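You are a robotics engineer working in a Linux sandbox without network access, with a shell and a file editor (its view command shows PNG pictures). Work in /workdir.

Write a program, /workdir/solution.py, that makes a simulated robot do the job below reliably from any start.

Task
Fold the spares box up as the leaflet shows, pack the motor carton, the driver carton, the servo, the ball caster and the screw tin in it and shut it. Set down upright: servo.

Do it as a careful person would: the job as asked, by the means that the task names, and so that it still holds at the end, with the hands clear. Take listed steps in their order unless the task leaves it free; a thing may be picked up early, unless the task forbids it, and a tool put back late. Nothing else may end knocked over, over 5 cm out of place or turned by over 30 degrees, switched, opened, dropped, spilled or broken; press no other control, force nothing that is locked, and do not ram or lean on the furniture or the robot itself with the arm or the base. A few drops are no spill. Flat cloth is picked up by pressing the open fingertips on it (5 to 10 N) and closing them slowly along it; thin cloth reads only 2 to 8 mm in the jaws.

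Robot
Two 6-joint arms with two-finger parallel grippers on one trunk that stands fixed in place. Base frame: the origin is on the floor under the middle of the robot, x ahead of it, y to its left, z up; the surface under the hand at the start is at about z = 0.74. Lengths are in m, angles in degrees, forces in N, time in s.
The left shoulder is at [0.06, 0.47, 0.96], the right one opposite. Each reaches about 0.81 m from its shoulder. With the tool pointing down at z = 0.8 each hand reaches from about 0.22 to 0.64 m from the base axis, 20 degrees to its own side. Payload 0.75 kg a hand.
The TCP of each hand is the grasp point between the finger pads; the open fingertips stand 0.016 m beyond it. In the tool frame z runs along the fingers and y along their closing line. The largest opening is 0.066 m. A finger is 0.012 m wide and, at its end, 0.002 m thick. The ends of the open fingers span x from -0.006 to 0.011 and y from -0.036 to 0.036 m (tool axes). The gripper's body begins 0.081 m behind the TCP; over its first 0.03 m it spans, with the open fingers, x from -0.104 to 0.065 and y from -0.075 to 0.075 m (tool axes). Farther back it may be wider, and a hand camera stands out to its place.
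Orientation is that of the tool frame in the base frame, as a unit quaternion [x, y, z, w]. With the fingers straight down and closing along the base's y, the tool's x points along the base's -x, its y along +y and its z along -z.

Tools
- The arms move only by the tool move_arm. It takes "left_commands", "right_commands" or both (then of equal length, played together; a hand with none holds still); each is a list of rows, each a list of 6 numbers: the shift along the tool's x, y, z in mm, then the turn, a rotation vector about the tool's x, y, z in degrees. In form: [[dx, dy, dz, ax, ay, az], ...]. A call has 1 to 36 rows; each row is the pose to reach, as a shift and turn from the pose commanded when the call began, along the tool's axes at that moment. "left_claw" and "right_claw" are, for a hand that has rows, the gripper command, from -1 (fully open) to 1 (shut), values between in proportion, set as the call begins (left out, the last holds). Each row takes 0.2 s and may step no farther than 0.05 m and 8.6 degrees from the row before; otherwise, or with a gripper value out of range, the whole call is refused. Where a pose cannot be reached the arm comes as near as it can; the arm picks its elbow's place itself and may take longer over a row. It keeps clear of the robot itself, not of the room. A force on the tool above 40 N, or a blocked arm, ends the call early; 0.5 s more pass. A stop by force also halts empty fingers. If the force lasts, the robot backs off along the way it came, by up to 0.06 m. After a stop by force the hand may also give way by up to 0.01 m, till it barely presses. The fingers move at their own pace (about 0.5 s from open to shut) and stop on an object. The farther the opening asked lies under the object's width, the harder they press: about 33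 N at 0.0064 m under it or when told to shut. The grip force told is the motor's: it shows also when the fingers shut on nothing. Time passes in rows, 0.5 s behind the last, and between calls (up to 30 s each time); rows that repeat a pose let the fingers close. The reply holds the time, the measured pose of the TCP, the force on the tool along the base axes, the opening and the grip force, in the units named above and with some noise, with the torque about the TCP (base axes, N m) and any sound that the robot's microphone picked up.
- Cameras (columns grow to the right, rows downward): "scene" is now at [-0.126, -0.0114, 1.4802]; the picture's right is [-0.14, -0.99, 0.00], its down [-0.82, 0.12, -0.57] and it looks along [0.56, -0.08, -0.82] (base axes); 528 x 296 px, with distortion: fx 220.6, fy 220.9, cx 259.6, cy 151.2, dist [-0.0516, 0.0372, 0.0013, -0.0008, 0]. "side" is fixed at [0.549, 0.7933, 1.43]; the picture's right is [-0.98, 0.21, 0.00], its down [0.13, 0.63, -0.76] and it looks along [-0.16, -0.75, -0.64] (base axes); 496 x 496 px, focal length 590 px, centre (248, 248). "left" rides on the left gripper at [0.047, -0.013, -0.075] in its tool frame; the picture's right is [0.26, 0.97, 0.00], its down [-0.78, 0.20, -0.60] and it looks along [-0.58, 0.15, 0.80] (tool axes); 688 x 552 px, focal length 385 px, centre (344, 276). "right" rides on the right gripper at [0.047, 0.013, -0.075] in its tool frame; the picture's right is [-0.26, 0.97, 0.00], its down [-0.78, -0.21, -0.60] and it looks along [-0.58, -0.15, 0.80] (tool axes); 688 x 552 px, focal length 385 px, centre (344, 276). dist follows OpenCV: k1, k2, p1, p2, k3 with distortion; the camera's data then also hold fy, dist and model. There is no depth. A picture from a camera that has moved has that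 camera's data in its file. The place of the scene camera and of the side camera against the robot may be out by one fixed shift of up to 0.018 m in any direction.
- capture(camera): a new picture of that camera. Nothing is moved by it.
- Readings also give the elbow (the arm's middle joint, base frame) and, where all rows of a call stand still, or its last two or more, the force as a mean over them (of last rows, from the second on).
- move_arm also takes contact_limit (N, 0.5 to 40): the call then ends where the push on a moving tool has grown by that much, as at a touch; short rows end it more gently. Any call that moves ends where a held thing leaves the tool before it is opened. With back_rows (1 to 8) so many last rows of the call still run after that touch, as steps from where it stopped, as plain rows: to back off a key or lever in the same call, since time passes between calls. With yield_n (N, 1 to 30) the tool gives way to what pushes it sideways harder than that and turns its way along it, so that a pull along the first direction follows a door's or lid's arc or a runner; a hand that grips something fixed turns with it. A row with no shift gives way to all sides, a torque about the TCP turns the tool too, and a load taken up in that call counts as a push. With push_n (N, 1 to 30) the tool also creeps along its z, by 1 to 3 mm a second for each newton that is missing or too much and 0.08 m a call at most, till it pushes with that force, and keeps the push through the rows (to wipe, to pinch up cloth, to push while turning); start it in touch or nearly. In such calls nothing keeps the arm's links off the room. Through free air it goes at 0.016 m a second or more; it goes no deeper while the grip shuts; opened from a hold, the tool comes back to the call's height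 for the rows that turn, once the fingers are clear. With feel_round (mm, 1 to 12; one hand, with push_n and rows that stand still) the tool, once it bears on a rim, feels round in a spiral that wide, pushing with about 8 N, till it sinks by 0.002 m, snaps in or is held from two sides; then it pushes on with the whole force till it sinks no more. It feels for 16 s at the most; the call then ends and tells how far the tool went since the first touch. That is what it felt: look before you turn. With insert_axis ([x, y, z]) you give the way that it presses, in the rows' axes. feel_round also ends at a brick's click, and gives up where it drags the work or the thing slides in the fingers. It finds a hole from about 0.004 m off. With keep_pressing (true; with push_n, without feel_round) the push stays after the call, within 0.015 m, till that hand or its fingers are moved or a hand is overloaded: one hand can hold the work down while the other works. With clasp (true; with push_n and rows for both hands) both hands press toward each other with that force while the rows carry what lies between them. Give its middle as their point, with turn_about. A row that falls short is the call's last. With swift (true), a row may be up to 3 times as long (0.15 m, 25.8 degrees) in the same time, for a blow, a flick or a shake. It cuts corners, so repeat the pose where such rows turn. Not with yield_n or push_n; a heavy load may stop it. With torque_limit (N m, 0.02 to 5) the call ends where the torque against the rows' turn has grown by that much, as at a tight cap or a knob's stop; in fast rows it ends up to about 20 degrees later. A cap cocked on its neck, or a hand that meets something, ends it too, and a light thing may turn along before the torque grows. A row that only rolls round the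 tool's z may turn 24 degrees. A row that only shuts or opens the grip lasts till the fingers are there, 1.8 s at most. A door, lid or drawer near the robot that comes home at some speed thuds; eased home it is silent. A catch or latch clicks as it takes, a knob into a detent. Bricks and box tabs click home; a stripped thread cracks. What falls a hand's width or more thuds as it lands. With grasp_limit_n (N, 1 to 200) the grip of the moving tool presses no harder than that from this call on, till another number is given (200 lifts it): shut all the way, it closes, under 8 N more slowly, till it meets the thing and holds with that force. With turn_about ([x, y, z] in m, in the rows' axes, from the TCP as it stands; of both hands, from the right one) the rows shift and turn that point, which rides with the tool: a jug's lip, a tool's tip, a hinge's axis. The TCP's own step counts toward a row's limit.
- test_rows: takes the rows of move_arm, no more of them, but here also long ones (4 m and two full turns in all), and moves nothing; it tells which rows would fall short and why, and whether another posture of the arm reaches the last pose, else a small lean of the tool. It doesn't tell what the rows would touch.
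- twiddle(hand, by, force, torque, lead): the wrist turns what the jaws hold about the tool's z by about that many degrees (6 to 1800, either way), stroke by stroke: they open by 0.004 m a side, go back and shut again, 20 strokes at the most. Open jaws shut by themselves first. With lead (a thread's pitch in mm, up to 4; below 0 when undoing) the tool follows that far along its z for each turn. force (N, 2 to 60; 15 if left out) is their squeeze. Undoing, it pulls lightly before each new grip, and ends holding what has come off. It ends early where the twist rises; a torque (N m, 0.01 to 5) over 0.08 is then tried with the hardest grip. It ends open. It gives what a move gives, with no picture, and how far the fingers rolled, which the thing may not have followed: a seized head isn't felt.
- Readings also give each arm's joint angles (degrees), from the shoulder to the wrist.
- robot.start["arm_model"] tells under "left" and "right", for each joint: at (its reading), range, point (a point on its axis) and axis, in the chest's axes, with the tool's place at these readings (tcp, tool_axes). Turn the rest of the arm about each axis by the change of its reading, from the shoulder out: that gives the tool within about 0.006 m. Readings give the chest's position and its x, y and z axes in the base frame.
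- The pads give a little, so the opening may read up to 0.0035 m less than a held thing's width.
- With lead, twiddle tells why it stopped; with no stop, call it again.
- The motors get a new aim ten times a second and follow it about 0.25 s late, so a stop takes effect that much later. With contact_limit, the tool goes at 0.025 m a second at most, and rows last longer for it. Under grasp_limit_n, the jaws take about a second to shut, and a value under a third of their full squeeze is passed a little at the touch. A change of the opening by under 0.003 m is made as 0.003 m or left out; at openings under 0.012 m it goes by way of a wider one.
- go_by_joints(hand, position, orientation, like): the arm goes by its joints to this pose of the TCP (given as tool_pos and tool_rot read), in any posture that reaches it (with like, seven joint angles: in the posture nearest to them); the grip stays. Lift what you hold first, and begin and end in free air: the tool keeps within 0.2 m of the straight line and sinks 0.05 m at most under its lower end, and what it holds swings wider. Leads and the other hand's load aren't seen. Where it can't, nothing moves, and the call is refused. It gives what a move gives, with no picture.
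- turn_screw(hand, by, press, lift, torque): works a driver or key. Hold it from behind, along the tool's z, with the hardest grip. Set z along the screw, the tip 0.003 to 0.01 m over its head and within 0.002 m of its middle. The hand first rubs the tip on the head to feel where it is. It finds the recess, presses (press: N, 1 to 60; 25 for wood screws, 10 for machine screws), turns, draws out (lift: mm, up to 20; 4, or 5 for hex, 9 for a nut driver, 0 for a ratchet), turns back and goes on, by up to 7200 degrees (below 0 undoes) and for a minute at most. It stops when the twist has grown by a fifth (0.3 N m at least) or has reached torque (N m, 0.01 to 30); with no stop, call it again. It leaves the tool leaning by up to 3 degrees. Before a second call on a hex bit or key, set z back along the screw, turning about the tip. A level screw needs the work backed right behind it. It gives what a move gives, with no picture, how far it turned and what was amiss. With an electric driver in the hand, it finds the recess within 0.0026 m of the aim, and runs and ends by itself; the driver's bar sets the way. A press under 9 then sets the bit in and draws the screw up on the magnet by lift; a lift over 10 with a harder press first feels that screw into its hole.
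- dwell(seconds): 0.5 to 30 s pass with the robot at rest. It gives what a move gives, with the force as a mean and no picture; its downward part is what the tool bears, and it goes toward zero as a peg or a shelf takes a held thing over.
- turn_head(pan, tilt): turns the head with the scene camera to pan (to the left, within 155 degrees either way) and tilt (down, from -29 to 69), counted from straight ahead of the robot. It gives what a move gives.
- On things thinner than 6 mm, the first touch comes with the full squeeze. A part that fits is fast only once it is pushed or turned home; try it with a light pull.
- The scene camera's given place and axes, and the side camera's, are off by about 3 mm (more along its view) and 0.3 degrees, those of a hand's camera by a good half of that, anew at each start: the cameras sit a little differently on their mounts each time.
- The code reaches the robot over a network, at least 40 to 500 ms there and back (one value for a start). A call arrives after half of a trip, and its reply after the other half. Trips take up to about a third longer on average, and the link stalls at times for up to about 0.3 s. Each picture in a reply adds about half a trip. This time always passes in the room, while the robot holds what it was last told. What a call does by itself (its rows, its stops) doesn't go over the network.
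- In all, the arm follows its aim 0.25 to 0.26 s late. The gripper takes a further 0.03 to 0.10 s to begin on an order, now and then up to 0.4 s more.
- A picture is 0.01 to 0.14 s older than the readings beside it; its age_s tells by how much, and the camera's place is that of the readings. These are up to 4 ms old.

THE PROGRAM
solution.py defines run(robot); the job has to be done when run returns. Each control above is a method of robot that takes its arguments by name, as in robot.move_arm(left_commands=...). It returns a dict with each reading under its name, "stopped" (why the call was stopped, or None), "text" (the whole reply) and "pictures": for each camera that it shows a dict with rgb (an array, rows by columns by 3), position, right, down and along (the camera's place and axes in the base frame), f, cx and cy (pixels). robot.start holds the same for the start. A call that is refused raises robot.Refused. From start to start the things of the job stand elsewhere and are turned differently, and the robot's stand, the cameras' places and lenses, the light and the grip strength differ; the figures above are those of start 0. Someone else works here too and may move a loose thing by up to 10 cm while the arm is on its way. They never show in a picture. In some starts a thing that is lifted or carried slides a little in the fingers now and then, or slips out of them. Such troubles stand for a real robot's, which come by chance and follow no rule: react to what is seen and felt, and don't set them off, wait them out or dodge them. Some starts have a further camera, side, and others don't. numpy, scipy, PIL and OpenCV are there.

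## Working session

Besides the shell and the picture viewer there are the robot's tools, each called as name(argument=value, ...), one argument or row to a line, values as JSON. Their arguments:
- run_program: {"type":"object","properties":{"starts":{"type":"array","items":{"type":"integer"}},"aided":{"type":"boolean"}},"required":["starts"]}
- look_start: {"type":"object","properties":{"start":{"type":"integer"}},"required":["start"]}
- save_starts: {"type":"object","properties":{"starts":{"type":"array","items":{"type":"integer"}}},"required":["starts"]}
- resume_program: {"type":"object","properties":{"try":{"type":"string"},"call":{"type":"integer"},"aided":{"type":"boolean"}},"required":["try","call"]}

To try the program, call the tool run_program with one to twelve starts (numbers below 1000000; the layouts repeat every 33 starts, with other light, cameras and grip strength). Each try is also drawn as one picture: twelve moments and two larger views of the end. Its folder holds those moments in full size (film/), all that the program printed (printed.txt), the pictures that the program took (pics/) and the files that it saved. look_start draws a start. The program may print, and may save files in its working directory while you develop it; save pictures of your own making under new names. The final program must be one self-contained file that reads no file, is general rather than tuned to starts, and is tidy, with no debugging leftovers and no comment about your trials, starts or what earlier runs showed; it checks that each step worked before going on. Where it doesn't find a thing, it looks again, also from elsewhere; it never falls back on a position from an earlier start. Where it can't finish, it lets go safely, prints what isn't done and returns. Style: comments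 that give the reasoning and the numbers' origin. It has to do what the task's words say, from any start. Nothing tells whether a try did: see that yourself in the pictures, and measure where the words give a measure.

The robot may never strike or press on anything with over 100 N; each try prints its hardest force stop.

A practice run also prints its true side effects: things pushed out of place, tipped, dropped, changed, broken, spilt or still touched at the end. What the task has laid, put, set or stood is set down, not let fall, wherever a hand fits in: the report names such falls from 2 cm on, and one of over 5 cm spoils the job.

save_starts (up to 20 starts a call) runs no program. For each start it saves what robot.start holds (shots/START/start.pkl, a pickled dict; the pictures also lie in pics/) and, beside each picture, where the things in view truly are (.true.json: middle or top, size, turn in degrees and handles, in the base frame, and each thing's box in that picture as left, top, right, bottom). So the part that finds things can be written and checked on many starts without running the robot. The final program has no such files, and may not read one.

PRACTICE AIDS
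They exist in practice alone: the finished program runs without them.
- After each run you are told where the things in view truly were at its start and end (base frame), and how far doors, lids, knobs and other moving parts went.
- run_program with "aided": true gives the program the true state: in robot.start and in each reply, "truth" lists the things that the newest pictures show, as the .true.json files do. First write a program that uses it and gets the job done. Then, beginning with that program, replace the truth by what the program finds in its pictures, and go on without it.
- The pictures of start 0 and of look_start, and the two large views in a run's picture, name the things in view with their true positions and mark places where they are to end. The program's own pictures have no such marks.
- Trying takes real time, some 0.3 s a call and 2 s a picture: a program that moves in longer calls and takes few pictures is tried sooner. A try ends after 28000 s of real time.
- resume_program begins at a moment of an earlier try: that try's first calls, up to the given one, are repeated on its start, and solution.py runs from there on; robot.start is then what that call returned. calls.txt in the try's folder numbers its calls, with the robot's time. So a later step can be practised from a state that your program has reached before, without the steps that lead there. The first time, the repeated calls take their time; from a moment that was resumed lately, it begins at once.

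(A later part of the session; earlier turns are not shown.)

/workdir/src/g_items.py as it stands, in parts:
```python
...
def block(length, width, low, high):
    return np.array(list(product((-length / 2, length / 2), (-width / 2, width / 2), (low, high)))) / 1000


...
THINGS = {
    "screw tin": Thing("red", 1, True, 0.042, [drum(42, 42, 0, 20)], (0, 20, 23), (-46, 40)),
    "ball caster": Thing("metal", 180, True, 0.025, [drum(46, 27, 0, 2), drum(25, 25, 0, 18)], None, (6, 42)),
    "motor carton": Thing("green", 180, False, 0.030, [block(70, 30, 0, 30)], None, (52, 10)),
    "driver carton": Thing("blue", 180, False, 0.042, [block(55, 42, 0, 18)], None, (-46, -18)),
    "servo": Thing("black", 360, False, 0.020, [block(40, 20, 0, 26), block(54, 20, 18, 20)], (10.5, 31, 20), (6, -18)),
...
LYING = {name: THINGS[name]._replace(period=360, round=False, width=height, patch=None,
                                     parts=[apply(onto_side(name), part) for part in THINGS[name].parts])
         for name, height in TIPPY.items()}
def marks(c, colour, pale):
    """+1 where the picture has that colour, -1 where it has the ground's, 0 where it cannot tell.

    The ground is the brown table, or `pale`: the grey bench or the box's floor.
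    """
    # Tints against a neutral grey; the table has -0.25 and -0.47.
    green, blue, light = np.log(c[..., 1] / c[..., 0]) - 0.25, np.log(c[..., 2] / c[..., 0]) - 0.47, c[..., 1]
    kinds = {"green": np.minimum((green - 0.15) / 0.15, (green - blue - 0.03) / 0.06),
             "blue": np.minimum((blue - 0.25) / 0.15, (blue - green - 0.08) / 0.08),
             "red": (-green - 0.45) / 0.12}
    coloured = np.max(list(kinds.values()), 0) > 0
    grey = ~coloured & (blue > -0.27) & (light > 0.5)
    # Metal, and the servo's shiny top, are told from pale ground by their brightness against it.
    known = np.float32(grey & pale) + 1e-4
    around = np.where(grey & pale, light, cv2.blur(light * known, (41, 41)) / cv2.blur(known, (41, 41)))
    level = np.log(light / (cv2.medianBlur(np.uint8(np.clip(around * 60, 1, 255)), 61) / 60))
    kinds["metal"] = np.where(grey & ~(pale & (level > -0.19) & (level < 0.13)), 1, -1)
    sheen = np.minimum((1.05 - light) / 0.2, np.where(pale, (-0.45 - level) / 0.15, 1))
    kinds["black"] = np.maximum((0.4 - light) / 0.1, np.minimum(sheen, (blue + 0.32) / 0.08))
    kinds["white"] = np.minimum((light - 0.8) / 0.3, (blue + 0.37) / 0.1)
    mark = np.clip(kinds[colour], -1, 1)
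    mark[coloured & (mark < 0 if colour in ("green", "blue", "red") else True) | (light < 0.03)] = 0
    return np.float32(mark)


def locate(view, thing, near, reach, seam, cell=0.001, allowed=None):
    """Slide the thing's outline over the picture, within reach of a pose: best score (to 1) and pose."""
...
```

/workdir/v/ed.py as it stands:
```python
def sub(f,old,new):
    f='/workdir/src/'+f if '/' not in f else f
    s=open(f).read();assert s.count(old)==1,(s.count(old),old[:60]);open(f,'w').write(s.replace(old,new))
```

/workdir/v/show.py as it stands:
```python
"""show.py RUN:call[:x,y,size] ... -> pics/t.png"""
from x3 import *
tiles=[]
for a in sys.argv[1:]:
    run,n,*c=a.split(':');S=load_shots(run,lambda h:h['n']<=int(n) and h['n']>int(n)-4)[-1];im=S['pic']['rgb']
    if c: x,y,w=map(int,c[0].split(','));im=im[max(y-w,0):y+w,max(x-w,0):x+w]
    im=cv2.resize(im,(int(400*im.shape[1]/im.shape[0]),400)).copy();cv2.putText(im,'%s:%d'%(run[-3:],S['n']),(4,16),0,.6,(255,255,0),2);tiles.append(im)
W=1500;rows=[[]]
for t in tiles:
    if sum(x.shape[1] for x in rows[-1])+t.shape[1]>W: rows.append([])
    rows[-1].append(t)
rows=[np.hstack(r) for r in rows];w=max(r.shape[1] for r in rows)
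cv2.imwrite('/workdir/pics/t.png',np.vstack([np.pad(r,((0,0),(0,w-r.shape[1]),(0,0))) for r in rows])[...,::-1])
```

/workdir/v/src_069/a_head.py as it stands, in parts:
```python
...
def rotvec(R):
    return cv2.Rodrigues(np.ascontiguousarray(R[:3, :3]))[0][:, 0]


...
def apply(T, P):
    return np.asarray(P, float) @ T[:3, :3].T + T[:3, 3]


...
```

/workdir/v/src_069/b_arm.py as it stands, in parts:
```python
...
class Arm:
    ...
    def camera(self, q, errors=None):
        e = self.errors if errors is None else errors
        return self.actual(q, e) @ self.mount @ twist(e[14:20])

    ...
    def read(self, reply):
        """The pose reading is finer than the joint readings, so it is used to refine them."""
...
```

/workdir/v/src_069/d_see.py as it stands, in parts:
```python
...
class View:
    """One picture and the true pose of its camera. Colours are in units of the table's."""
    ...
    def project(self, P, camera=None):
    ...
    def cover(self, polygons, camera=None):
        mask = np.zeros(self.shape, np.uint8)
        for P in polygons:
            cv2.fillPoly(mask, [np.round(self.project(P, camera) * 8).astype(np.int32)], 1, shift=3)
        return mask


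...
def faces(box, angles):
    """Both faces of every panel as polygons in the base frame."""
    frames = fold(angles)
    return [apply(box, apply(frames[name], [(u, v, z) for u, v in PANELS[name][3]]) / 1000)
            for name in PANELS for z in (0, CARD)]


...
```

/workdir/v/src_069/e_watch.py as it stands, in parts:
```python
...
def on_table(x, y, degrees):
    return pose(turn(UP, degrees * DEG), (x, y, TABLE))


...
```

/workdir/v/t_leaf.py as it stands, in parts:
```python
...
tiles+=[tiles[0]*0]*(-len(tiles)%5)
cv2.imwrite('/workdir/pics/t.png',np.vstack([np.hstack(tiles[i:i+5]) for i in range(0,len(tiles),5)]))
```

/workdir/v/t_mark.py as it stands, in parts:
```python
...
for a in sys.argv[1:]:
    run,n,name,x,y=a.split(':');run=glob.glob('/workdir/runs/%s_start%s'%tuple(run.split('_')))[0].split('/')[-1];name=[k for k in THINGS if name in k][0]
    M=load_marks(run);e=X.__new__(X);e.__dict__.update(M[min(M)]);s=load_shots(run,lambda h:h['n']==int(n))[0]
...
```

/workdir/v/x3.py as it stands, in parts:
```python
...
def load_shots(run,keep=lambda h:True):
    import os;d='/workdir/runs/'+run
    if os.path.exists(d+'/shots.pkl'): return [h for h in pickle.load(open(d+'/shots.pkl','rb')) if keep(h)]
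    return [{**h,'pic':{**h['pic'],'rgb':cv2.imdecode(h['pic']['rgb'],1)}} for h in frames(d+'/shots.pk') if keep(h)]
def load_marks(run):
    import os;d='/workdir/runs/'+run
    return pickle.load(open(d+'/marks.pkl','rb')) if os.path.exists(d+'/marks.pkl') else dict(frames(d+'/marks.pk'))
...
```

run_program(
  starts=[0,2,3,4,6,7],
  aided=true,
)

```text
start 0: the program ran to its end; ended at 334 s after 230 calls; force stops 0; side effects: none; picture: runs/070_start0/film.png
truly, at the start (base frame, m): spares box middle [0.387, 0.093, 0.741], turned -21.0 degrees; motor carton middle [0.637, -0.116, 0.755], turned 4.0 degrees; spares box inside top [0.388, 0.095, 0.743], turned -21.0 degrees; driver carton middle [0.627, -0.183, 0.749], turned 158.0 degrees; servo middle [0.398, -0.131, 0.755], turned -71.0 degrees; ball caster middle [0.308, -0.104, 0.751], turned -174.0 degrees; screw tin middle [0.315, -0.173, 0.75], turned 165.0 degrees; red plug middle [0.331, -0.28, 0.746], turned -90.0 degrees; red lead middle [0.455, -0.282, 0.743]; spares box inner wall middle [0.334, -0.048, 0.741], turned to 0.0 degrees (shut 90.0, open 0.0); orange plug middle [0.331, -0.325, 0.746], turned -90.0 degrees; spares box wall top middle [0.343, -0.024, 0.741], turned to -0.0 degrees (shut 90.0, open 0.0); spares box right front ear middle [0.458, -0.042, 0.741], turned to -0.0 degrees (shut 90.0, open 0.0); orange lead middle [0.455, -0.327, 0.743]; spares box front wall middle [0.352, 0.0, 0.741], turned to -0.0 degrees (shut 90.0, open 0.0); yellow plug middle [0.331, -0.37, 0.746], turned -90.0 degrees
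truly, at the end (base frame, m): spares box middle [0.387, 0.093, 0.741], turned -21.0 degrees; motor carton middle [0.637, -0.116, 0.755], turned 4.0 degrees; spares box inside top [0.388, 0.095, 0.743], turned -21.0 degrees; driver carton middle [0.627, -0.183, 0.749], turned 158.0 degrees; servo middle [0.417, -0.178, 0.755], turned -128.0 degrees; ball caster middle [0.305, -0.082, 0.753], turned -178.0 degrees; screw tin middle [0.315, -0.173, 0.75], turned 165.0 degrees; green plug middle [0.331, -0.415, 0.746], turned -90.0 degrees; yellow plug middle [0.331, -0.37, 0.746], turned -90.0 degrees; green lead middle [0.455, -0.417, 0.743]; orange plug middle [0.331, -0.325, 0.746], turned -90.0 degrees; yellow lead middle [0.455, -0.372, 0.743]; spares box left lid wing middle [0.359, 0.313, 0.741], turned to 0.0 degrees (shut 90.0, open 0.0); orange lead middle [0.455, -0.327, 0.743]; spares box lid flap middle [0.487, 0.358, 0.741], turned to 0.0 degrees (shut 90.0, open 0.0); red plug middle [0.331, -0.28, 0.746], turned -90.0 degrees
truly, parts that move: spares box inner wall turns from 90 (shut) to 0 (open) degrees: 0 at the start, 0 to 0 on the way, 0 at the end; spares box wall top turns from 90 (shut) to 0 (open) degrees: -0 at the start, -0 to -0 on the way, -0 at the end; spares box right front ear turns from 90 (shut) to 0 (open) degrees: -0 at the start, -0 to -0 on the way, -0 at the end; spares box front wall turns from 90 (shut) to 0 (open) degrees: -0 at the start, -0 to -0 on the way, -0 at the end; spares box left lid wing turns from 90 (shut) to 0 (open) degrees: 0 at the start, 0 to 0 on the way, 0 at the end; spares box lid flap turns from 90 (shut) to 0 (open) degrees: 0 at the start, 0 to 0 on the way, 0 at the end; spares box left back ear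 turns from 90 (shut) to 0 (open) degrees: 0 at the start, 0 to 0 on the way, 0 at the end; spares box back wall turns from 90 (shut) to 0 (open) degrees: -0 at the start, -0 to -0 on the way, -0 at the end

start 2: the program ran to its end; ended at 282 s after 193 calls; force stops 0; side effects: none; picture: runs/070_start2/film.png
truly, at the start (base frame, m): spares box middle [0.472, 0.051, 0.741], turned 7.0 degrees; motor carton middle [0.592, -0.204, 0.755], turned 101.0 degrees; spares box inside top [0.471, 0.053, 0.743], turned 7.0 degrees; driver carton middle [0.698, -0.168, 0.749], turned -162.0 degrees; servo middle [0.515, -0.178, 0.755], turned -170.0 degrees; ball caster middle [0.365, -0.178, 0.751], turned -113.0 degrees; screw tin middle [0.309, -0.072, 0.75], turned -150.0 degrees; red lead middle [0.455, -0.282, 0.743]; orange lead middle [0.455, -0.327, 0.743]; red plug middle [0.331, -0.28, 0.746], turned -90.0 degrees; orange plug middle [0.331, -0.325, 0.746], turned -90.0 degrees; yellow lead middle [0.455, -0.372, 0.743]; yellow plug middle [0.331, -0.37, 0.746], turned -90.0 degrees; green lead middle [0.455, -0.417, 0.743]; spares box left back ear middle [0.346, 0.135, 0.741], turned to 0.0 degrees (shut 90.0, open 0.0); green plug middle [0.331, -0.415, 0.746], turned -90.0 degrees
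truly, at the end (base frame, m): spares box middle [0.472, 0.051, 0.741], turned 7.0 degrees; motor carton middle [0.592, -0.204, 0.755], turned 101.0 degrees; spares box inside top [0.471, 0.053, 0.743], turned 7.0 degrees; driver carton middle [0.698, -0.168, 0.749], turned -162.0 degrees; servo middle [0.518, -0.199, 0.755], turned -173.0 degrees; ball caster middle [0.328, -0.154, 0.753], turned -32.0 degrees; screw tin middle [0.309, -0.072, 0.75], turned -150.0 degrees; green plug middle [0.331, -0.415, 0.746], turned -90.0 degrees; yellow plug middle [0.331, -0.37, 0.746], turned -90.0 degrees; green lead middle [0.455, -0.417, 0.743]; orange plug middle [0.331, -0.325, 0.746], turned -90.0 degrees; yellow lead middle [0.455, -0.372, 0.743]; orange lead middle [0.455, -0.327, 0.743]; spares box lid flap middle [0.437, 0.332, 0.741], turned to 0.0 degrees (shut 90.0, open 0.0); red plug middle [0.331, -0.28, 0.746], turned -90.0 degrees; red lead middle [0.455, -0.282, 0.743]
truly, parts that move: spares box left back ear turns from 90 (shut) to 0 (open) degrees: 0 at the start, 0 to 0 on the way, 0 at the end; spares box lid flap turns from 90 (shut) to 0 (open) degrees: 0 at the start, 0 to 0 on the way, 0 at the end; spares box back wall turns from 90 (shut) to 0 (open) degrees: -0 at the start, -0 to -0 on the way, -0 at the end; spares box lid turns from 90 (shut) to 0 (open) degrees: 0 at the start, 0 to 0 on the way, 0 at the end; spares box left lid wing turns from 90 (shut) to 0 (open) degrees: 0 at the start, 0 to 0 on the way, 0 at the end; spares box right lid wing turns from 90 (shut) to 0 (open) degrees: 0 at the start, 0 to 0 on the way, 0 at the end; spares box right back ear turns from 90 (shut) to 0 (open) degrees: 0 at the start, 0 to 0 on the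 way, 0 at the end; spares box left side turns from 90 (shut) to 0 (open) degrees: 0 at the start, 0 to 0 on the way, 0 at the end

start 3: the program ran to its end; ended at 240 s after 181 calls; force stops 0; side effects: none; picture: runs/070_start3/film.png
truly, at the start (base frame, m): spares box middle [0.398, 0.08, 0.741], turned 22.0 degrees; motor carton middle [0.649, -0.155, 0.755], turned 26.0 degrees; spares box inside top [0.397, 0.082, 0.743], turned 22.0 degrees; driver carton middle [0.488, -0.167, 0.749], turned 162.0 degrees; servo middle [0.308, -0.098, 0.755], turned -99.0 degrees; ball caster middle [0.373, -0.154, 0.751], turned -132.0 degrees; screw tin middle [0.305, -0.167, 0.75], turned -6.0 degrees; spares box left side middle [0.292, 0.037, 0.741], turned to 0.0 degrees (shut 90.0, open 0.0); spares box back wall middle [0.36, 0.172, 0.741], turned to -0.0 degrees (shut 90.0, open 0.0); spares box left back ear middle [0.255, 0.128, 0.741], turned to 0.0 degrees (shut 90.0, open 0.0); spares box front wall middle [0.436, -0.012, 0.741], turned to -0.0 degrees (shut 90.0, open 0.0); spares box left front ear middle [0.331, -0.057, 0.741], turned to -0.0 degrees (shut 90.0, open 0.0); spares box wall top middle [0.446, -0.036, 0.741], turned to -0.0 degrees (shut 90.0, open 0.0); spares box inner wall middle [0.455, -0.059, 0.742], turned to -0.0 degrees (shut 90.0, open 0.0); spares box right side middle [0.504, 0.123, 0.741], turned to 0.0 degrees (shut 90.0, open 0.0); spares box right back ear middle [0.466, 0.214, 0.741], turned to 0.0 degrees (shut 90.0, open 0.0)
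truly, at the end (base frame, m): spares box middle [0.398, 0.08, 0.741], turned 22.0 degrees; motor carton middle [0.649, -0.155, 0.755], turned 26.0 degrees; spares box inside top [0.397, 0.082, 0.743], turned 22.0 degrees; driver carton middle [0.488, -0.167, 0.749], turned 162.0 degrees; servo middle [0.329, -0.102, 0.752], turned -99.0 degrees; ball caster middle [0.373, -0.154, 0.751], turned -132.0 degrees; screw tin middle [0.305, -0.167, 0.75], turned -6.0 degrees; green plug middle [0.331, -0.415, 0.746], turned -90.0 degrees; yellow plug middle [0.331, -0.37, 0.746], turned -90.0 degrees; green lead middle [0.455, -0.417, 0.743]; orange plug middle [0.331, -0.325, 0.746], turned -90.0 degrees; yellow lead middle [0.455, -0.372, 0.743]; spares box lid flap middle [0.291, 0.342, 0.741], turned to -0.0 degrees (shut 90.0, open 0.0); orange lead middle [0.455, -0.327, 0.743]; red plug middle [0.331, -0.28, 0.746], turned -90.0 degrees; spares box right lid wing middle [0.42, 0.301, 0.741], turned to 0.0 degrees (shut 90.0, open 0.0)
truly, parts that move: spares box left side turns from 90 (shut) to 0 (open) degrees: 0 at the start, 0 to 0 on the way, -0 at the end; spares box back wall turns from 90 (shut) to 0 (open) degrees: -0 at the start, -0 to -0 on the way, -0 at the end; spares box left back ear turns from 90 (shut) to 0 (open) degrees: 0 at the start, 0 to 0 on the way, 0 at the end; spares box front wall turns from 90 (shut) to 0 (open) degrees: -0 at the start, -0 to -0 on the way, -0 at the end; spares box left front ear turns from 90 (shut) to 0 (open) degrees: -0 at the start, -0 to -0 on the way, -0 at the end; spares box wall top turns from 90 (shut) to 0 (open) degrees: -0 at the start, -0 to -0 on the way, -0 at the end; spares box inner wall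 turns from 90 (shut) to 0 (open) degrees: -0 at the start, -0 to -0 on the way, -0 at the end; spares box right side turns from 90 (shut) to 0 (open) degrees: 0 at the start, 0 to 0 on the way, 0 at the end

start 4: the program ran to its end; ended at 322 s after 209 calls; force stops 0; side effects: none; picture: runs/070_start4/film.png
truly, at the start (base frame, m): spares box middle [0.455, 0.121, 0.741], turned -3.0 degrees; motor carton middle [0.686, -0.187, 0.755], turned -177.0 degrees; spares box inside top [0.455, 0.123, 0.743], turned -3.0 degrees; driver carton middle [0.459, -0.13, 0.749], turned -146.0 degrees; servo middle [0.539, -0.195, 0.755], turned 156.0 degrees; ball caster middle [0.307, -0.09, 0.751], turned -121.0 degrees; screw tin middle [0.303, -0.191, 0.75], turned 107.0 degrees; spares box left side middle [0.341, 0.128, 0.741], turned to 0.0 degrees (shut 90.0, open 0.0); spares box left front ear middle [0.335, 0.027, 0.741], turned to -0.0 degrees (shut 90.0, open 0.0); spares box left back ear middle [0.347, 0.227, 0.741], turned to 0.0 degrees (shut 90.0, open 0.0); spares box front wall middle [0.449, 0.022, 0.741], turned to -0.0 degrees (shut 90.0, open 0.0); spares box wall top middle [0.447, -0.004, 0.741], turned to -0.0 degrees (shut 90.0, open 0.0); red plug middle [0.331, -0.28, 0.746], turned -90.0 degrees; spares box back wall middle [0.461, 0.22, 0.741], turned to -0.0 degrees (shut 90.0, open 0.0); spares box inner wall middle [0.446, -0.029, 0.741], turned to 0.0 degrees (shut 90.0, open 0.0); orange plug middle [0.331, -0.325, 0.746], turned -90.0 degrees
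truly, at the end (base frame, m): spares box middle [0.455, 0.121, 0.741], turned -3.0 degrees; motor carton middle [0.686, -0.187, 0.755], turned -177.0 degrees; spares box inside top [0.455, 0.123, 0.743], turned -3.0 degrees; driver carton middle [0.459, -0.13, 0.749], turned -146.0 degrees; servo middle [0.552, -0.213, 0.755], turned -168.0 degrees; ball caster middle [0.324, -0.101, 0.753], turned -117.0 degrees; screw tin middle [0.303, -0.191, 0.75], turned 107.0 degrees; green plug middle [0.331, -0.415, 0.746], turned -90.0 degrees; yellow plug middle [0.331, -0.37, 0.746], turned -90.0 degrees; green lead middle [0.455, -0.417, 0.743]; orange plug middle [0.331, -0.325, 0.746], turned -90.0 degrees; yellow lead middle [0.455, -0.372, 0.743]; spares box lid flap middle [0.472, 0.404, 0.741], turned to 0.0 degrees (shut 90.0, open 0.0); spares box left lid wing middle [0.363, 0.323, 0.741], turned to 0.0 degrees (shut 90.0, open 0.0); orange lead middle [0.455, -0.327, 0.743]; red plug middle [0.331, -0.28, 0.746], turned -90.0 degrees
truly, parts that move: spares box left side turns from 90 (shut) to 0 (open) degrees: 0 at the start, 0 to 0 on the way, 0 at the end; spares box left front ear turns from 90 (shut) to 0 (open) degrees: -0 at the start, -0 to -0 on the way, -0 at the end; spares box left back ear turns from 90 (shut) to 0 (open) degrees: 0 at the start, 0 to 0 on the way, 0 at the end; spares box front wall turns from 90 (shut) to 0 (open) degrees: -0 at the start, -0 to -0 on the way, -0 at the end; spares box wall top turns from 90 (shut) to 0 (open) degrees: -0 at the start, -0 to -0 on the way, -0 at the end; spares box back wall turns from 90 (shut) to 0 (open) degrees: -0 at the start, -0 to -0 on the way, -0 at the end; spares box inner wall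 turns from 90 (shut) to 0 (open) degrees: 0 at the start, 0 to 0 on the way, 0 at the end; spares box lid flap turns from 90 (shut) to 0 (open) degrees: 0 at the start, 0 to 0 on the way, 0 at the end

start 6: the program ran to its end; ended at 318 s after 223 calls; force stops 0; side effects: none; picture: runs/070_start6/film.png
truly, at the start (base frame, m): spares box middle [0.413, 0.133, 0.741], turned 13.0 degrees; motor carton middle [0.441, -0.143, 0.755], turned 36.0 degrees; spares box inside top [0.413, 0.135, 0.743], turned 13.0 degrees; driver carton middle [0.605, -0.154, 0.749], turned -109.0 degrees; servo middle [0.315, -0.12, 0.755], turned 102.0 degrees; ball caster middle [0.696, -0.17, 0.751], turned -106.0 degrees; screw tin middle [0.295, -0.199, 0.75], turned 86.0 degrees; red lead middle [0.455, -0.282, 0.743]; orange lead middle [0.455, -0.327, 0.743]; red plug middle [0.331, -0.28, 0.746], turned -90.0 degrees; yellow lead middle [0.455, -0.372, 0.743]; orange plug middle [0.331, -0.325, 0.746], turned -90.0 degrees; yellow plug middle [0.331, -0.37, 0.746], turned -90.0 degrees; red plug middle [0.579, -0.28, 0.746], turned -90.0 degrees; green lead middle [0.455, -0.417, 0.743]; orange plug middle [0.579, -0.325, 0.746], turned -90.0 degrees
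truly, at the end (base frame, m): spares box middle [0.413, 0.133, 0.741], turned 13.0 degrees; motor carton middle [0.441, -0.143, 0.755], turned 36.0 degrees; spares box inside top [0.413, 0.135, 0.743], turned 13.0 degrees; driver carton middle [0.605, -0.154, 0.749], turned -109.0 degrees; servo middle [0.331, -0.117, 0.755], turned 30.0 degrees; ball caster middle [0.524, -0.084, 0.753], turned -128.0 degrees; screw tin middle [0.295, -0.199, 0.75], turned 86.0 degrees; green plug middle [0.331, -0.415, 0.746], turned -90.0 degrees; spares box lid flap middle [0.35, 0.409, 0.741], turned to 0.0 degrees (shut 90.0, open 0.0); yellow plug middle [0.331, -0.37, 0.746], turned -90.0 degrees; green lead middle [0.455, -0.417, 0.743]; orange plug middle [0.331, -0.325, 0.746], turned -90.0 degrees; yellow lead middle [0.455, -0.372, 0.743]; spares box lid middle [0.37, 0.322, 0.741], turned to 0.0 degrees (shut 90.0, open 0.0); spares box right lid wing middle [0.471, 0.348, 0.741], turned to 0.0 degrees (shut 90.0, open 0.0); orange lead middle [0.455, -0.327, 0.743]
truly, parts that move: spares box lid flap turns from 90 (shut) to 0 (open) degrees: 0 at the start, 0 to 0 on the way, 0 at the end; spares box lid turns from 90 (shut) to 0 (open) degrees: 0 at the start, 0 to 0 on the way, 0 at the end; spares box right lid wing turns from 90 (shut) to 0 (open) degrees: 0 at the start, 0 to 0 on the way, 0 at the end; spares box left lid wing turns from 90 (shut) to 0 (open) degrees: 0 at the start, 0 to 0 on the way, 0 at the end; spares box back wall turns from 90 (shut) to 0 (open) degrees: -0 at the start, -0 to -0 on the way, -0 at the end; spares box left back ear turns from 90 (shut) to 0 (open) degrees: 0 at the start, 0 to 0 on the way, 0 at the end; spares box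 right back ear turns from 90 (shut) to 0 (open) degrees: 0 at the start, 0 to 0 on the way, 0 at the end; spares box left side turns from 90 (shut) to 0 (open) degrees: 0 at the start, 0 to 0 on the way, 0 at the end

start 7: the program ran to its end; ended at 270 s after 192 calls; force stops 0; side effects: ball caster was let fall 4 cm into its place; picture: runs/070_start7/film.png
truly, at the start (base frame, m): spares box middle [0.404, 0.131, 0.741], turned -7.0 degrees; motor carton middle [0.582, -0.123, 0.755], turned -108.0 degrees; spares box inside top [0.404, 0.133, 0.743], turned -7.0 degrees; driver carton middle [0.51, -0.134, 0.749], turned 0.0 degrees; servo middle [0.43, -0.105, 0.755], turned -163.0 degrees; ball caster middle [0.282, -0.039, 0.751], turned -5.0 degrees; screw tin middle [0.331, -0.101, 0.75], turned -19.0 degrees; spares box left side middle [0.29, 0.145, 0.741], turned to 0.0 degrees (shut 90.0, open 0.0); spares box left front ear middle [0.279, 0.044, 0.741], turned to -0.0 degrees (shut 90.0, open 0.0); spares box front wall middle [0.392, 0.033, 0.741], turned to -0.0 degrees (shut 90.0, open 0.0); spares box wall top middle [0.389, 0.007, 0.741], turned to -0.0 degrees (shut 90.0, open 0.0); spares box inner wall middle [0.386, -0.018, 0.741], turned to -0.0 degrees (shut 90.0, open 0.0); spares box left back ear middle [0.302, 0.243, 0.741], turned to 0.0 degrees (shut 90.0, open 0.0); red plug middle [0.331, -0.23, 0.746], turned -90.0 degrees; spares box back wall middle [0.415, 0.23, 0.741], turned to -0.0 degrees (shut 90.0, open 0.0); orange plug middle [0.331, -0.275, 0.746], turned -90.0 degrees
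truly, at the end (base frame, m): spares box middle [0.404, 0.131, 0.741], turned -7.0 degrees; motor carton middle [0.582, -0.123, 0.755], turned -108.0 degrees; spares box inside top [0.404, 0.133, 0.743], turned -7.0 degrees; driver carton middle [0.51, -0.134, 0.749], turned 0.0 degrees; servo middle [0.439, -0.124, 0.75], turned -159.0 degrees; ball caster middle [0.383, -0.153, 0.751], turned -17.0 degrees; screw tin middle [0.331, -0.101, 0.75], turned -19.0 degrees; green plug middle [0.331, -0.365, 0.746], turned -90.0 degrees; spares box lid flap middle [0.436, 0.412, 0.741], turned to 0.0 degrees (shut 90.0, open 0.0); spares box left lid wing middle [0.323, 0.338, 0.741], turned to 0.0 degrees (shut 90.0, open 0.0); yellow plug middle [0.331, -0.32, 0.746], turned -90.0 degrees; green lead middle [0.455, -0.367, 0.743]; spares box lid middle [0.426, 0.323, 0.741], turned to 0.0 degrees (shut 90.0, open 0.0); yellow lead middle [0.455, -0.322, 0.743]; orange plug middle [0.331, -0.275, 0.746], turned -90.0 degrees; orange lead middle [0.455, -0.277, 0.743]
truly, parts that move: spares box left side turns from 90 (shut) to 0 (open) degrees: 0 at the start, 0 to 0 on the way, 0 at the end; spares box left front ear turns from 90 (shut) to 0 (open) degrees: -0 at the start, -0 to -0 on the way, -0 at the end; spares box front wall turns from 90 (shut) to 0 (open) degrees: -0 at the start, -0 to -0 on the way, -0 at the end; spares box wall top turns from 90 (shut) to 0 (open) degrees: -0 at the start, -0 to -0 on the way, -0 at the end; spares box inner wall turns from 90 (shut) to 0 (open) degrees: -0 at the start, -0 to -0 on the way, -0 at the end; spares box left back ear turns from 90 (shut) to 0 (open) degrees: 0 at the start, 0 to 0 on the way, 0 at the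 end; spares box back wall turns from 90 (shut) to 0 (open) degrees: -0 at the start, -0 to -0 on the way, -0 at the end; spares box lid flap turns from 90 (shut) to 0 (open) degrees: 0 at the start, 0 to 0 on the way, 0 at the end
```

```bash
cd /workdir; for d in runs/070_*; do echo == $d; grep -v "^[0-9]* \(find\|calib\|split\|over\|put\)" $d/log.txt | sed -e 's/([0-9. -]*) *$//' -e 's/([0-9. -]*) *tip/tip/' | cut -c1-130 | tail -n +1 | awk '/TOPPL|UPSET|state|STUCK|missing|match|LYING|got|END|File|#/' ; done
```

```text
== runs/070_start0
117 TOPPLE parks
125 got tip[89, -205, 6] F[3, 2, 0] w19.2 
139 got tip[105, -238, 9] F[1, 2, 0] w53.2 
146 TOPPLED servo 90 [ 0.414 -0.176  0.75 ] -130.0
150   match servo 0.24 lying 0.60 
150 inspect servo 0.60 LYING 
151 missing []
154   match servo 0.26 lying 0.62 
154 inspect servo 0.62 LYING 
154 state servo True 90 [ 1. -0. 10.] -130.0 -129
162 got tip[122, -242, 7] F[-1, -1, 0] w53.2 
171 state servo False 0 [-0. -1. 15.] -128.0 -129
180 got tip[-4, -211, 7] F[0, 0, -1] w23.8 
187 TOPPLED ball caster 92 [ 0.305 -0.082  0.753] -178.0
191   match ball caster 0.34 lying 0.43 
194   match ball caster 0.14 lying 0.27 
197   match ball caster 0.33 lying 0.42 
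200   match ball caster 0.08 lying 0.06 
206   match ball caster 0.27 lying 0.32 
209   match ball caster 0.43 lying 0.45 
212   match ball caster 0.49 lying 0.64 
212 inspect ball caster 0.64 LYING 
213 missing []
216   match ball caster 0.47 lying 0.66 
216 inspect ball caster 0.66 LYING 
216 state ball caster True 92 [-303.  183.   13.] -178.0 -168
224 got tip[336, -254, 7] F[12, 4, -2] w0.0 
224 UPSET the ball caster is not between the fingers
230 END t275 cpu22
== runs/070_start2
122 got tip[15, -233, 11] F[-6, -6, 0] w53.1 
129 TOPPLED servo 90 [ 0.518 -0.194  0.75 ] -175.0
133   match servo 0.16 lying 0.61 
133 inspect servo 0.61 LYING 
134 missing []
137   match servo 0.16 lying 0.62 
137 inspect servo 0.62 LYING 
137 state servo True 90 [ 1.  1. 10.] -175.0 -174
145 got tip[15, -249, 7] F[-2, 0, 0] w53.1 
154 state servo False 0 [-0.  1. 15.] -173.0 -174
163 got tip[-137, -213, 7] F[3, 2, 0] w23.8 
171 TOPPLED ball caster 93 [ 0.346 -0.169  0.753] -110.0
175   match ball caster 0.45 lying 0.59 
175 inspect ball caster 0.59 LYING 
176 missing []
179   match ball caster 0.47 lying 0.60 
179 inspect ball caster 0.60 LYING 
179 state ball caster True 93 [-9.  1. 13.] -110.0 -147
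187 got tip[-143, -202, 6] F[3, 2, -2] w0.0 
187 UPSET the ball caster is not between the fingers
193 END t233 cpu17
== runs/070_start3
106   match servo 0.46 lying 0.33 
114   match servo 0.46 lying 0.33 
121 got tip[-150, -132, 11] F[0, 1, 0] w53.5 
128 TOPPLED servo 90 [ 0.329 -0.102  0.752] -99.0
132   match servo 0.25 lying 0.48 
135   match servo 0.26 lying 0.49 
138   match servo 0.23 lying 0.17 
141   match servo 0.27 lying 0.27 
147   match servo 0.23 lying 0.16 
150   match servo 0.33 lying 0.23 
153   match servo 0.18 lying 0.10 
159   match servo 0.24 lying 0.17 
162   match servo 0.22 lying 0.20 
165   match servo 0.32 lying 0.29 
174   match servo 0.33 lying 0.24 
177   match servo 0.28 lying 0.19 
180   match servo 0.27 lying 0.18 
181 missing ['servo']
181 END t204 cpu23
== runs/070_start4
117 TOPPLE parks
126 got tip[104, -308, 9] F[8, 4, 0] w19.2 
141 got tip[104, -308, 10] F[-4, -3, 0] w53.0 
148 TOPPLED servo 90 [ 0.551 -0.213  0.75 ] -167.0
152   match servo 0.29 lying 0.60 
152 inspect servo 0.60 LYING 
153 missing []
156   match servo 0.27 lying 0.59 
156 inspect servo 0.59 LYING 
156 state servo True 90 [-2. -3. 10.] -167.0 -168
164 got tip[117, -326, 8] F[7, 2, 0] w53.0 
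173 state servo False 0 [-3. -3. 15.] -168.0 -168
182 got tip[-134, -218, 8] F[-1, -3, 0] w23.8 
189 TOPPLED ball caster 93 [ 0.324 -0.101  0.753] -117.0
193   match ball caster 0.41 lying 0.58 
193 inspect ball caster 0.58 LYING 
194 missing []
197   match ball caster 0.41 lying 0.59 
197 inspect ball caster 0.59 LYING 
197 state ball caster True 93 [-3.  0. 13.] -117.0 -120
203 UPSET the ball caster has been moved
209 END t257 cpu18
== runs/070_start6
121 got tip[-150, -223, 11] F[0, 1, 0] w53.7 
128 TOPPLED servo 90 [ 0.328 -0.115  0.75 ] 94.0
132   match servo 0.46 lying 0.89 
132 inspect servo 0.89 LYING 
133 missing []
136   match servo 0.47 lying 0.90 
136 inspect servo 0.90 LYING 
136 state servo True 90 [-0.  0. 10.] 94.0 -87
144 got tip[-137, -224, 7] F[10, 9, 0] w53.1 
153 state servo False 0 [-0.  0. 15.] 30.0 30
156 TOPPLE parks
164 got tip[213, -358, 11] F[1, 1, 0] w23.7 
173 TOPPLE parks
181 got tip[50, -357, 7] F[5, 3, 0] w23.7 
196 got tip[43, -326, 9] F[-1, -1, 0] w23.7 
203 TOPPLED ball caster 93 [ 0.512 -0.163  0.753] -130.0
207   match ball caster 0.47 lying 0.63 
207 inspect ball caster 0.63 LYING 
208 missing []
211   match ball caster 0.49 lying 0.65 
211 inspect ball caster 0.65 LYING 
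211 state ball caster True 93 [-3. -0. 13.] -130.0 45
217 UPSET the ball caster has been moved
223 END t263 cpu20
== runs/070_start7
127 got tip[53, -229, 12] F[4, 6, 0] w53.1 
134 TOPPLED servo 90 [ 0.439 -0.124  0.75 ] -159.0
138   match servo 0.13 lying 0.56 
138 inspect servo 0.56 LYING 
139 missing []
142   match servo 0.15 lying 0.54 
145 TOPPLE parks
153 got tip[-103, -182, 7] F[0, 1, 0] w23.7 
161 TOPPLE parks
169 got tip[-77, -298, 7] F[-2, -2, -1] w23.7 
177 TOPPLE parks
185 got tip[10, -284, 8] F[-3, -3, 0] w23.7 
186 # stopped in row 6 (right hand): the held thing left the tool; the commanded pose is now the measured one
186 UPSET stopped in row 6 (right hand): the held thing left the tool; the commanded pose is now the measured one
192 END t216 cpu18
```

```bash
cd /workdir/v; cat > t_crop.py <<'EOF'
"""crop round a thing: t_crop.py name RUN:call ..."""
from x3 import *
name={'s':'servo','c':'ball caster'}[sys.argv[1]];tiles=[]
for a in sys.argv[2:]:
    run,n=a.split(':');run='%s_start%s'%tuple(run.split('_'));S=load_shots(run,lambda h:h['n']==int(n))[-1];im=S['pic']['rgb']
    v=View(S['pic'],S['camera']);c=apply(S['gauge'],S['things'][name]['centre']);x,y=v.project(c).round().astype(int)
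    w=int(0.05*v.focal[0]/np.linalg.norm(c-v.camera[:3,3]))
    im=np.pad(im,((w,w),(w,w),(0,0)))[y:y+2*w,x:x+2*w];im=cv2.resize(im,(300,300),interpolation=cv2.INTER_CUBIC).copy();cv2.putText(im,a,(4,16),0,.5,(255,255,0),1);tiles.append(im)
while len(tiles)%5: tiles.append(tiles[0]*0)
cv2.imwrite('/workdir/pics/t.png',np.vstack([np.hstack(tiles[i:i+5]) for i in range(0,len(tiles),5)])[...,::-1])
EOF
python t_crop.py s 070_0:154 070_2:137 070_3:132 070_7:138 070_6:136; cp ../pics/t.png ../pics/a.png;  python t_crop.py c 070_0:191 070_2:179 070_4:197 070_6:211 070_4:203; python -c "
import cv2,numpy as np
cv2.imwrite('/workdir/pics/t.png',np.vstack([cv2.imread('/workdir/pics/a.png'),cv2.imread('/workdir/pics/t.png')]))"
```

```text
(no output)
```

View /workdir/pics/t.png

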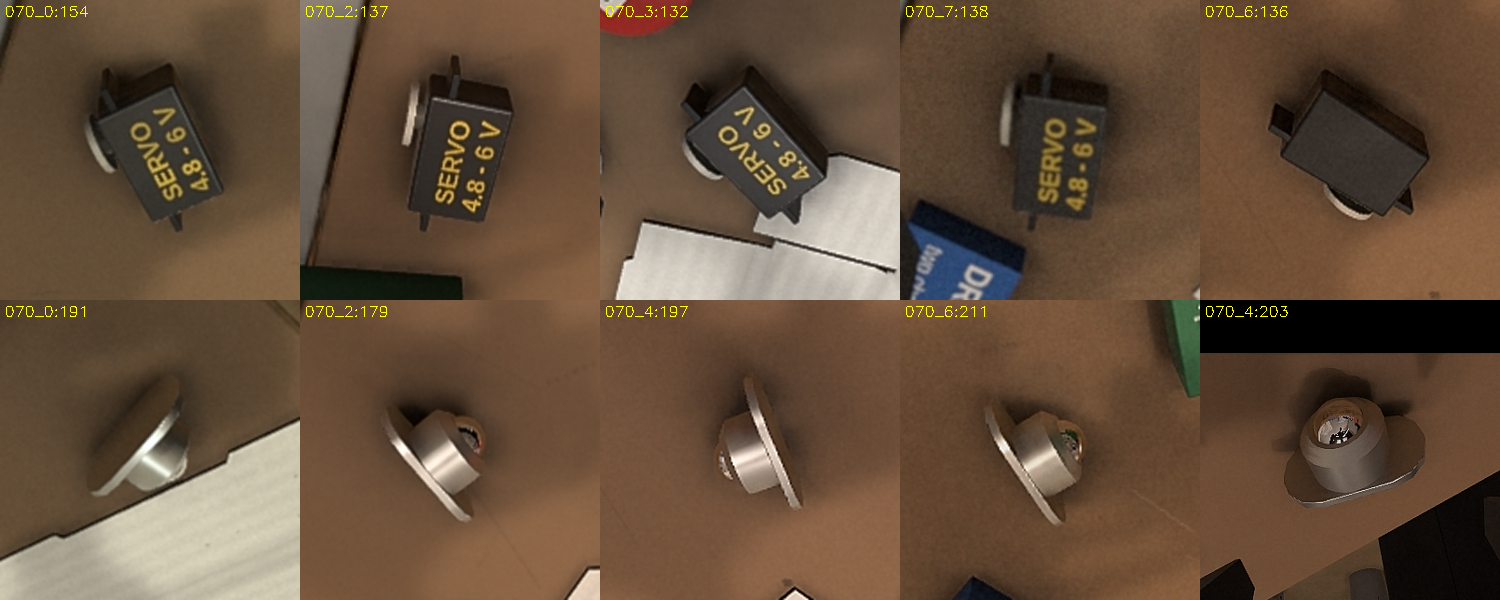

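```bash
cd /workdir/v; cat > e.py <<'EOF'
from ed import sub
sub('g_items.py','''    kinds["black"] = np.maximum((0.4 - light) / 0.1, np.minimum(sheen, (blue + 0.32) / 0.08))
''','''    lettering = np.minimum((green - blue - 0.36) / 0.08, (green + 0.3) / 0.08)     # yellow, on the servo's side
    kinds["black"] = np.max([(0.4 - light) / 0.1, np.minimum(sheen, (blue + 0.32) / 0.08), lettering], 0)
''')
EOF
python e.py
cat > t_lie2.py <<'EOF'
from x3 import *
import glob,os
def variants():
    c=LYING['ball caster']
    yield 'old',c
    for nm_,p in (('A',[block(46,3,20,26)+(0,-.0095,0),block(18,19,22,26)+(0,.0015,0)]),
                  ('B',[block(44,3,22,26)+(0,-.0095,0),block(18,13,22,26)+(0,-.0015,0)]),
                  ('C',[block(44,4,24,25)+(0,-.0095,0),block(16,12,24,25)+(0,-.0015,0)])):
        yield nm_,c._replace(parts=p)
for run,ns in (('070_start0',(191,197,206,209,212,216)),('070_start2',(160,175,179,185)),('070_start4',(179,193,197,203)),('070_start6',(207,211,217))):
    S=load_shots(run,lambda h:h['cam']=='right' and min(abs(h['n']-n) for n in ns)<1)
    for s in S:
        v=View(s['pic'],s['camera']);v.rgb[cv2.dilate(v.cover(faces(s['box'],s['angles'])),np.ones((3,3)))>0]=0.01
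        t=s['things']['ball caster'];c=apply(s['gauge'],t['centre']);near=on_table(*c[:2],0)
        seam=-0.21
        o='%s:%d t%d y%d up%.2f'%(run[-1],s['n'],t.get('tilt',0),t['yaw'],locate(v,THINGS['ball caster'],near,0.03,seam)[0])
        for k,th in variants():
            sc,T=locate(v,th,near,0.03,seam);o+=' | %s %.2f %s %d'%(k,sc,((T[:2,3]-c[:2])*1000).round().astype(int),rotvec(T)[2]/DEG)
        print(o)
for run,ns in (('070_start0',(150,154,171)),('070_start2',(137,154)),('070_start3',(114,132,135)),('070_start4',(156,173)),('070_start6',(136,153)),('070_start7',(138,142))):
    for s in load_shots(run,lambda h:h['cam']=='right' and h['n'] in ns):
        v=View(s['pic'],s['camera']);v.rgb[cv2.dilate(v.cover(faces(s['box'],s['angles'])),np.ones((3,3)))>0]=0.01
        t=s['things']['servo'];c=apply(s['gauge'],t['centre']);near=on_table(*c[:2],0)
        sc,T=locate(v,LYING['servo'],near,0.03,-0.21)
        print('servo',run[-1],s['n'],t.get('tilt'),t['yaw'],'up %.2f'%locate(v,THINGS['servo'],near,0.03,-0.21)[0],'ly %.2f'%sc,((T[:2,3]-c[:2])*1000).round(),round(rotvec(T)[2]/DEG))
EOF
python t_lie2.py
```

```text
0:191 t92 y-178 up0.34 | old 0.43 [4 4] -123 | A 0.47 [-2  4] 0 | B 0.59 [-2  3] 0 | C 0.61 [-4  3] 2
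0:197 t92 y-178 up0.11 | old 0.11 [22 10] -162 | A 0.15 [17 -8] -21 | B 0.17 [ 12 -10] -21 | C 0.18 [ 14 -14] -21
0:206 t92 y-178 up0.07 | old 0.05 [ 30 -30] 8 | A 0.01 [ 30 -30] -21 | B 0.00 [ 30 -30] 102 | C 0.00 [29 11] 2
0:209 t92 y-178 up0.00 | old 0.00 [-30 -30] 0 | A 0.00 [-30 -30] 0 | B 0.00 [-30 -30] 0 | C 0.00 [-30 -30] 0
0:212 t92 y-178 up0.00 | old 0.00 [-30 -30] 0 | A 0.00 [-30 -30] 0 | B 0.00 [-30 -30] 0 | C 0.00 [-30 -30] 0
0:216 t92 y-178 up0.00 | old 0.00 [-30 -30] 0 | A 0.00 [-30 -30] 0 | B 0.00 [-30 -30] 0 | C 0.00 [-30 -30] 0
2:175 t93 y-110 up0.47 | old 0.60 [2 3] 66 | A 0.64 [-2 -2] 66 | B 0.79 [-2 -2] 68 | C 0.77 [-2 -1] 68
2:179 t93 y-110 up0.47 | old 0.61 [2 2] 66 | A 0.66 [-2 -2] 66 | B 0.79 [-2 -2] 66 | C 0.79 [-3 -3] 68
2:185 t93 y-110 up0.29 | old 0.35 [-4  2] 114 | A 0.38 [ 8 -1] -72 | B 0.46 [-2 -6] 74 | C 0.57 [-2 -7] 72
4:193 t93 y-117 up0.40 | old 0.53 [1 1] -135 | A 0.56 [ 2 -2] -120 | B 0.74 [ 2 -2] -117 | C 0.75 [ 3 -2] -117
4:197 t93 y-117 up0.41 | old 0.60 [3 0] -120 | A 0.59 [ 1 -2] -117 | B 0.75 [ 2 -2] -117 | C 0.74 [ 2 -3] -117
4:203 t93 y-117 up0.59 | old 0.72 [-2  5] -27 | A 0.60 [5 0] -30 | B 0.69 [ 2 -6] 138 | C 0.65 [ 0 -6] 138
6:207 t93 y-130 up0.49 | old 0.69 [3 2] 48 | A 0.71 [-2 -2] 50 | B 0.81 [-2 -2] 50 | C 0.78 [-3 -2] 50
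6:211 t93 y-130 up0.49 | old 0.65 [3 1] 45 | A 0.71 [-1 -2] 45 | B 0.81 [-2 -1] 48 | C 0.79 [-3 -2] 50
6:217 t92 y-128 up0.15 | old 0.17 [  5 -30] 33 | A 0.19 [  5 -30] 27 | B 0.20 [  5 -30] 27 | C 0.20 [  4 -30] 27
servo 0 150 90 -130.0 up 0.40 ly 0.78 [-1.  0.] -129
servo 0 154 90 -130.0 up 0.40 ly 0.79 [-1.  0.] -129
servo 0 171 0 -128.0 up 0.79 ly 0.49 [2. 1.] -138
servo 2 137 90 -175.0 up 0.41 ly 0.83 [-1. -1.] -174
servo 2 154 0 -173.0 up 0.91 ly 0.47 [2. 2.] 6
servo 3 114 0 -99.0 up 0.49 ly 0.35 [ 1. -4.] -111
servo 3 132 90 -99.0 up 0.35 ly 0.57 [-1. -2.] -99
servo 3 135 90 -99.0 up 0.34 ly 0.56 [-1. -3.] -99
servo 4 156 90 -167.0 up 0.25 ly 0.68 [2. 2.] -168
servo 4 173 0 -168.0 up 0.85 ly 0.44 [4. 4.] 18
servo 6 136 90 94.0 up 0.46 ly 0.89 [1. 0.] -87
servo 6 153 0 30.0 up 0.91 ly 0.58 [-11.  -4.] 42
servo 7 138 90 -159.0 up 0.35 ly 0.77 [-2. -1.] -159
servo 7 142 90 -159.0 up 0.34 ly 0.77 [-2. -1.] -159
```

```bash
cd /workdir/v; cat > t_lie3.py <<'EOF'
from x3 import *
import glob,os,re
B=LYING['ball caster']._replace(parts=[block(44,3,22,26)+(0,-.0095,0),block(18,13,22,26)+(0,-.0015,0)])
true=[];false=[]
for d in sorted(glob.glob('/workdir/runs/069_*')+glob.glob('/workdir/runs/063_*')+glob.glob('/workdir/runs/070_start0')):
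    run=os.path.basename(d);log=open(d+'/log.txt').read()
    ns={int(m[1]):m[2] for m in re.finditer(r'(?m)^(\d+) inspect (ball caster|servo)',log)}
    seam=list(load_marks(run).values())[0]['seam'] if os.path.exists(d+'/marks.pk') else -0.21
    for s in load_shots(run,lambda h:h['cam']=='right' and h['n'] in ns):
        v=View(s['pic'],s['camera']);v.rgb[cv2.dilate(v.cover(faces(s['box'],s['angles'])),np.ones((3,3)))>0]=0.01
        name=ns[s['n']];t=s['things'].get(name)
        a=v.camera[:3,:3]@np.linalg.inv(np.eye(3))@np.array([0,0,1.]);aim=v.camera[:3,3]+a*(TABLE-v.camera[2,3])/a[2]
        if t is None: continue
        c=apply(s['gauge'],t['centre'])
        if np.linalg.norm(c[:2]-aim[:2])<0.07:
            near=on_table(*c[:2],0);ly=B if name!='servo' else LYING[name]
            true.append((name[:4],t.get('tilt',0),round(float(locate(v,THINGS[name],near,0.02,seam)[0]),2),round(float(locate(v,ly,near,0.02,seam)[0]),2),run[-3:],s['n'],c[1]<seam))
        else:
            near=on_table(*aim[:2],0);ly=B if name!='servo' else LYING[name]
            ok=np.ones(GRID.shape[:2],bool)
            for n in THINGS:
                if n in s['things']: ok&=np.linalg.norm(GRID[...,:2]-apply(s['gauge'],s['things'][n]['centre'])[:2],axis=2)>0.035
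            false.append((name[:4],round(float(locate(v,THINGS[name],near,0.04,seam,allowed=ok)[0]),2),round(float(locate(v,ly,near,0.04,seam,allowed=ok)[0]),2),run[-3:],s['n']))
for k in ('ball','serv'):
    T=[t for t in true if t[0]==k];print(k,len(T),'worst margins',[(t[1:4],t[4:]) for t in sorted(T,key=lambda t:t[2]-t[3])[:9]])
    print(' lowest',sorted(max(t[2:4]) for t in T)[:8])
    print(' false',sorted([f[1:] for f in false if f[0]==k],key=lambda f:-max(f[:2]))[:8])
EOF
time python t_lie3.py
```

```text
ball 99 worst margins [((92, 0.34, 0.59), ('rt0', 191, np.False_)), ((92, 0.16, 0.24), ('139', 916, np.False_)), ((92, 0.16, 0.23), ('139', 839, np.False_)), ((92, 0.16, 0.23), ('139', 996, np.False_)), ((92, 0.15, 0.22), ('139', 1073, np.False_)), ((92, 0.16, 0.22), ('139', 692, np.False_)), ((0, 0.61, 0.63), ('144', 113, np.False_)), ((0, 0.68, 0.63), ('144', 116, np.False_)), ((0, 0.68, 0.62), ('144', 140, np.False_))]
 lowest [0.22, 0.22, 0.23, 0.23, 0.24, 0.58, 0.58, 0.59]
 false [(0.53, 0.61, 'rt0', 212), (0.47, 0.54, 'rt0', 216), (0.34, 0.53, '139', 934), (0.36, 0.49, '139', 698), (0.42, 0.49, '139', 734), (0.43, 0.49, '139', 816), (0.43, 0.49, '139', 952), (0.43, 0.49, '139', 1032)]
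serv 82 worst margins [((90, 0.46, 0.88), ('144', 786, np.False_)), ((90, 0.4, 0.79), ('rt0', 154, np.False_)), ((90, 0.4, 0.78), ('rt0', 150, np.False_)), ((0, 0.53, 0.5), ('149', 108, np.False_)), ((0, 0.51, 0.36), ('135', 106, np.False_)), ((0, 0.5, 0.34), ('135', 114, np.False_)), ((0, 0.79, 0.59), ('rt0', 109, np.False_)), ((0, 0.79, 0.58), ('132', 108, np.False_)), ((0, 0.89, 0.67), ('138', 156, np.False_))]
 lowest [0.5, 0.51, 0.53, 0.73, 0.74, 0.75, 0.75, 0.76]
 false [(0.49, 0.31, '134', 112), (0.49, 0.35, '136', 109), (0.32, 0.19, '144', 813), (0.12, 0.32, '150', 709), (0.1, 0.31, '150', 738), (0.09, 0.31, '150', 766), (0.08, 0.31, '150', 770), (0.3, 0.26, '141', 818)]
real	2m14.429s
user	2m13.036s
sys	0m1.422s
```

```bash
cd /workdir/v; python t_crop.py c 063_139:916 063_139:692 063_139:839 069_144:113 069_144:116; cp ../pics/t.png ../pics/a.png; python show.py 070_start0:212 063_start139:934; python -c "
import cv2,numpy as np
a,b=cv2.imread('/workdir/pics/a.png'),cv2.imread('/workdir/pics/t.png')
cv2.imwrite('/workdir/pics/t.png',np.vstack([a,np.pad(b,((0,0),(0,1500-b.shape[1]),(0,0)))]))"
```

```text
(no output)
```

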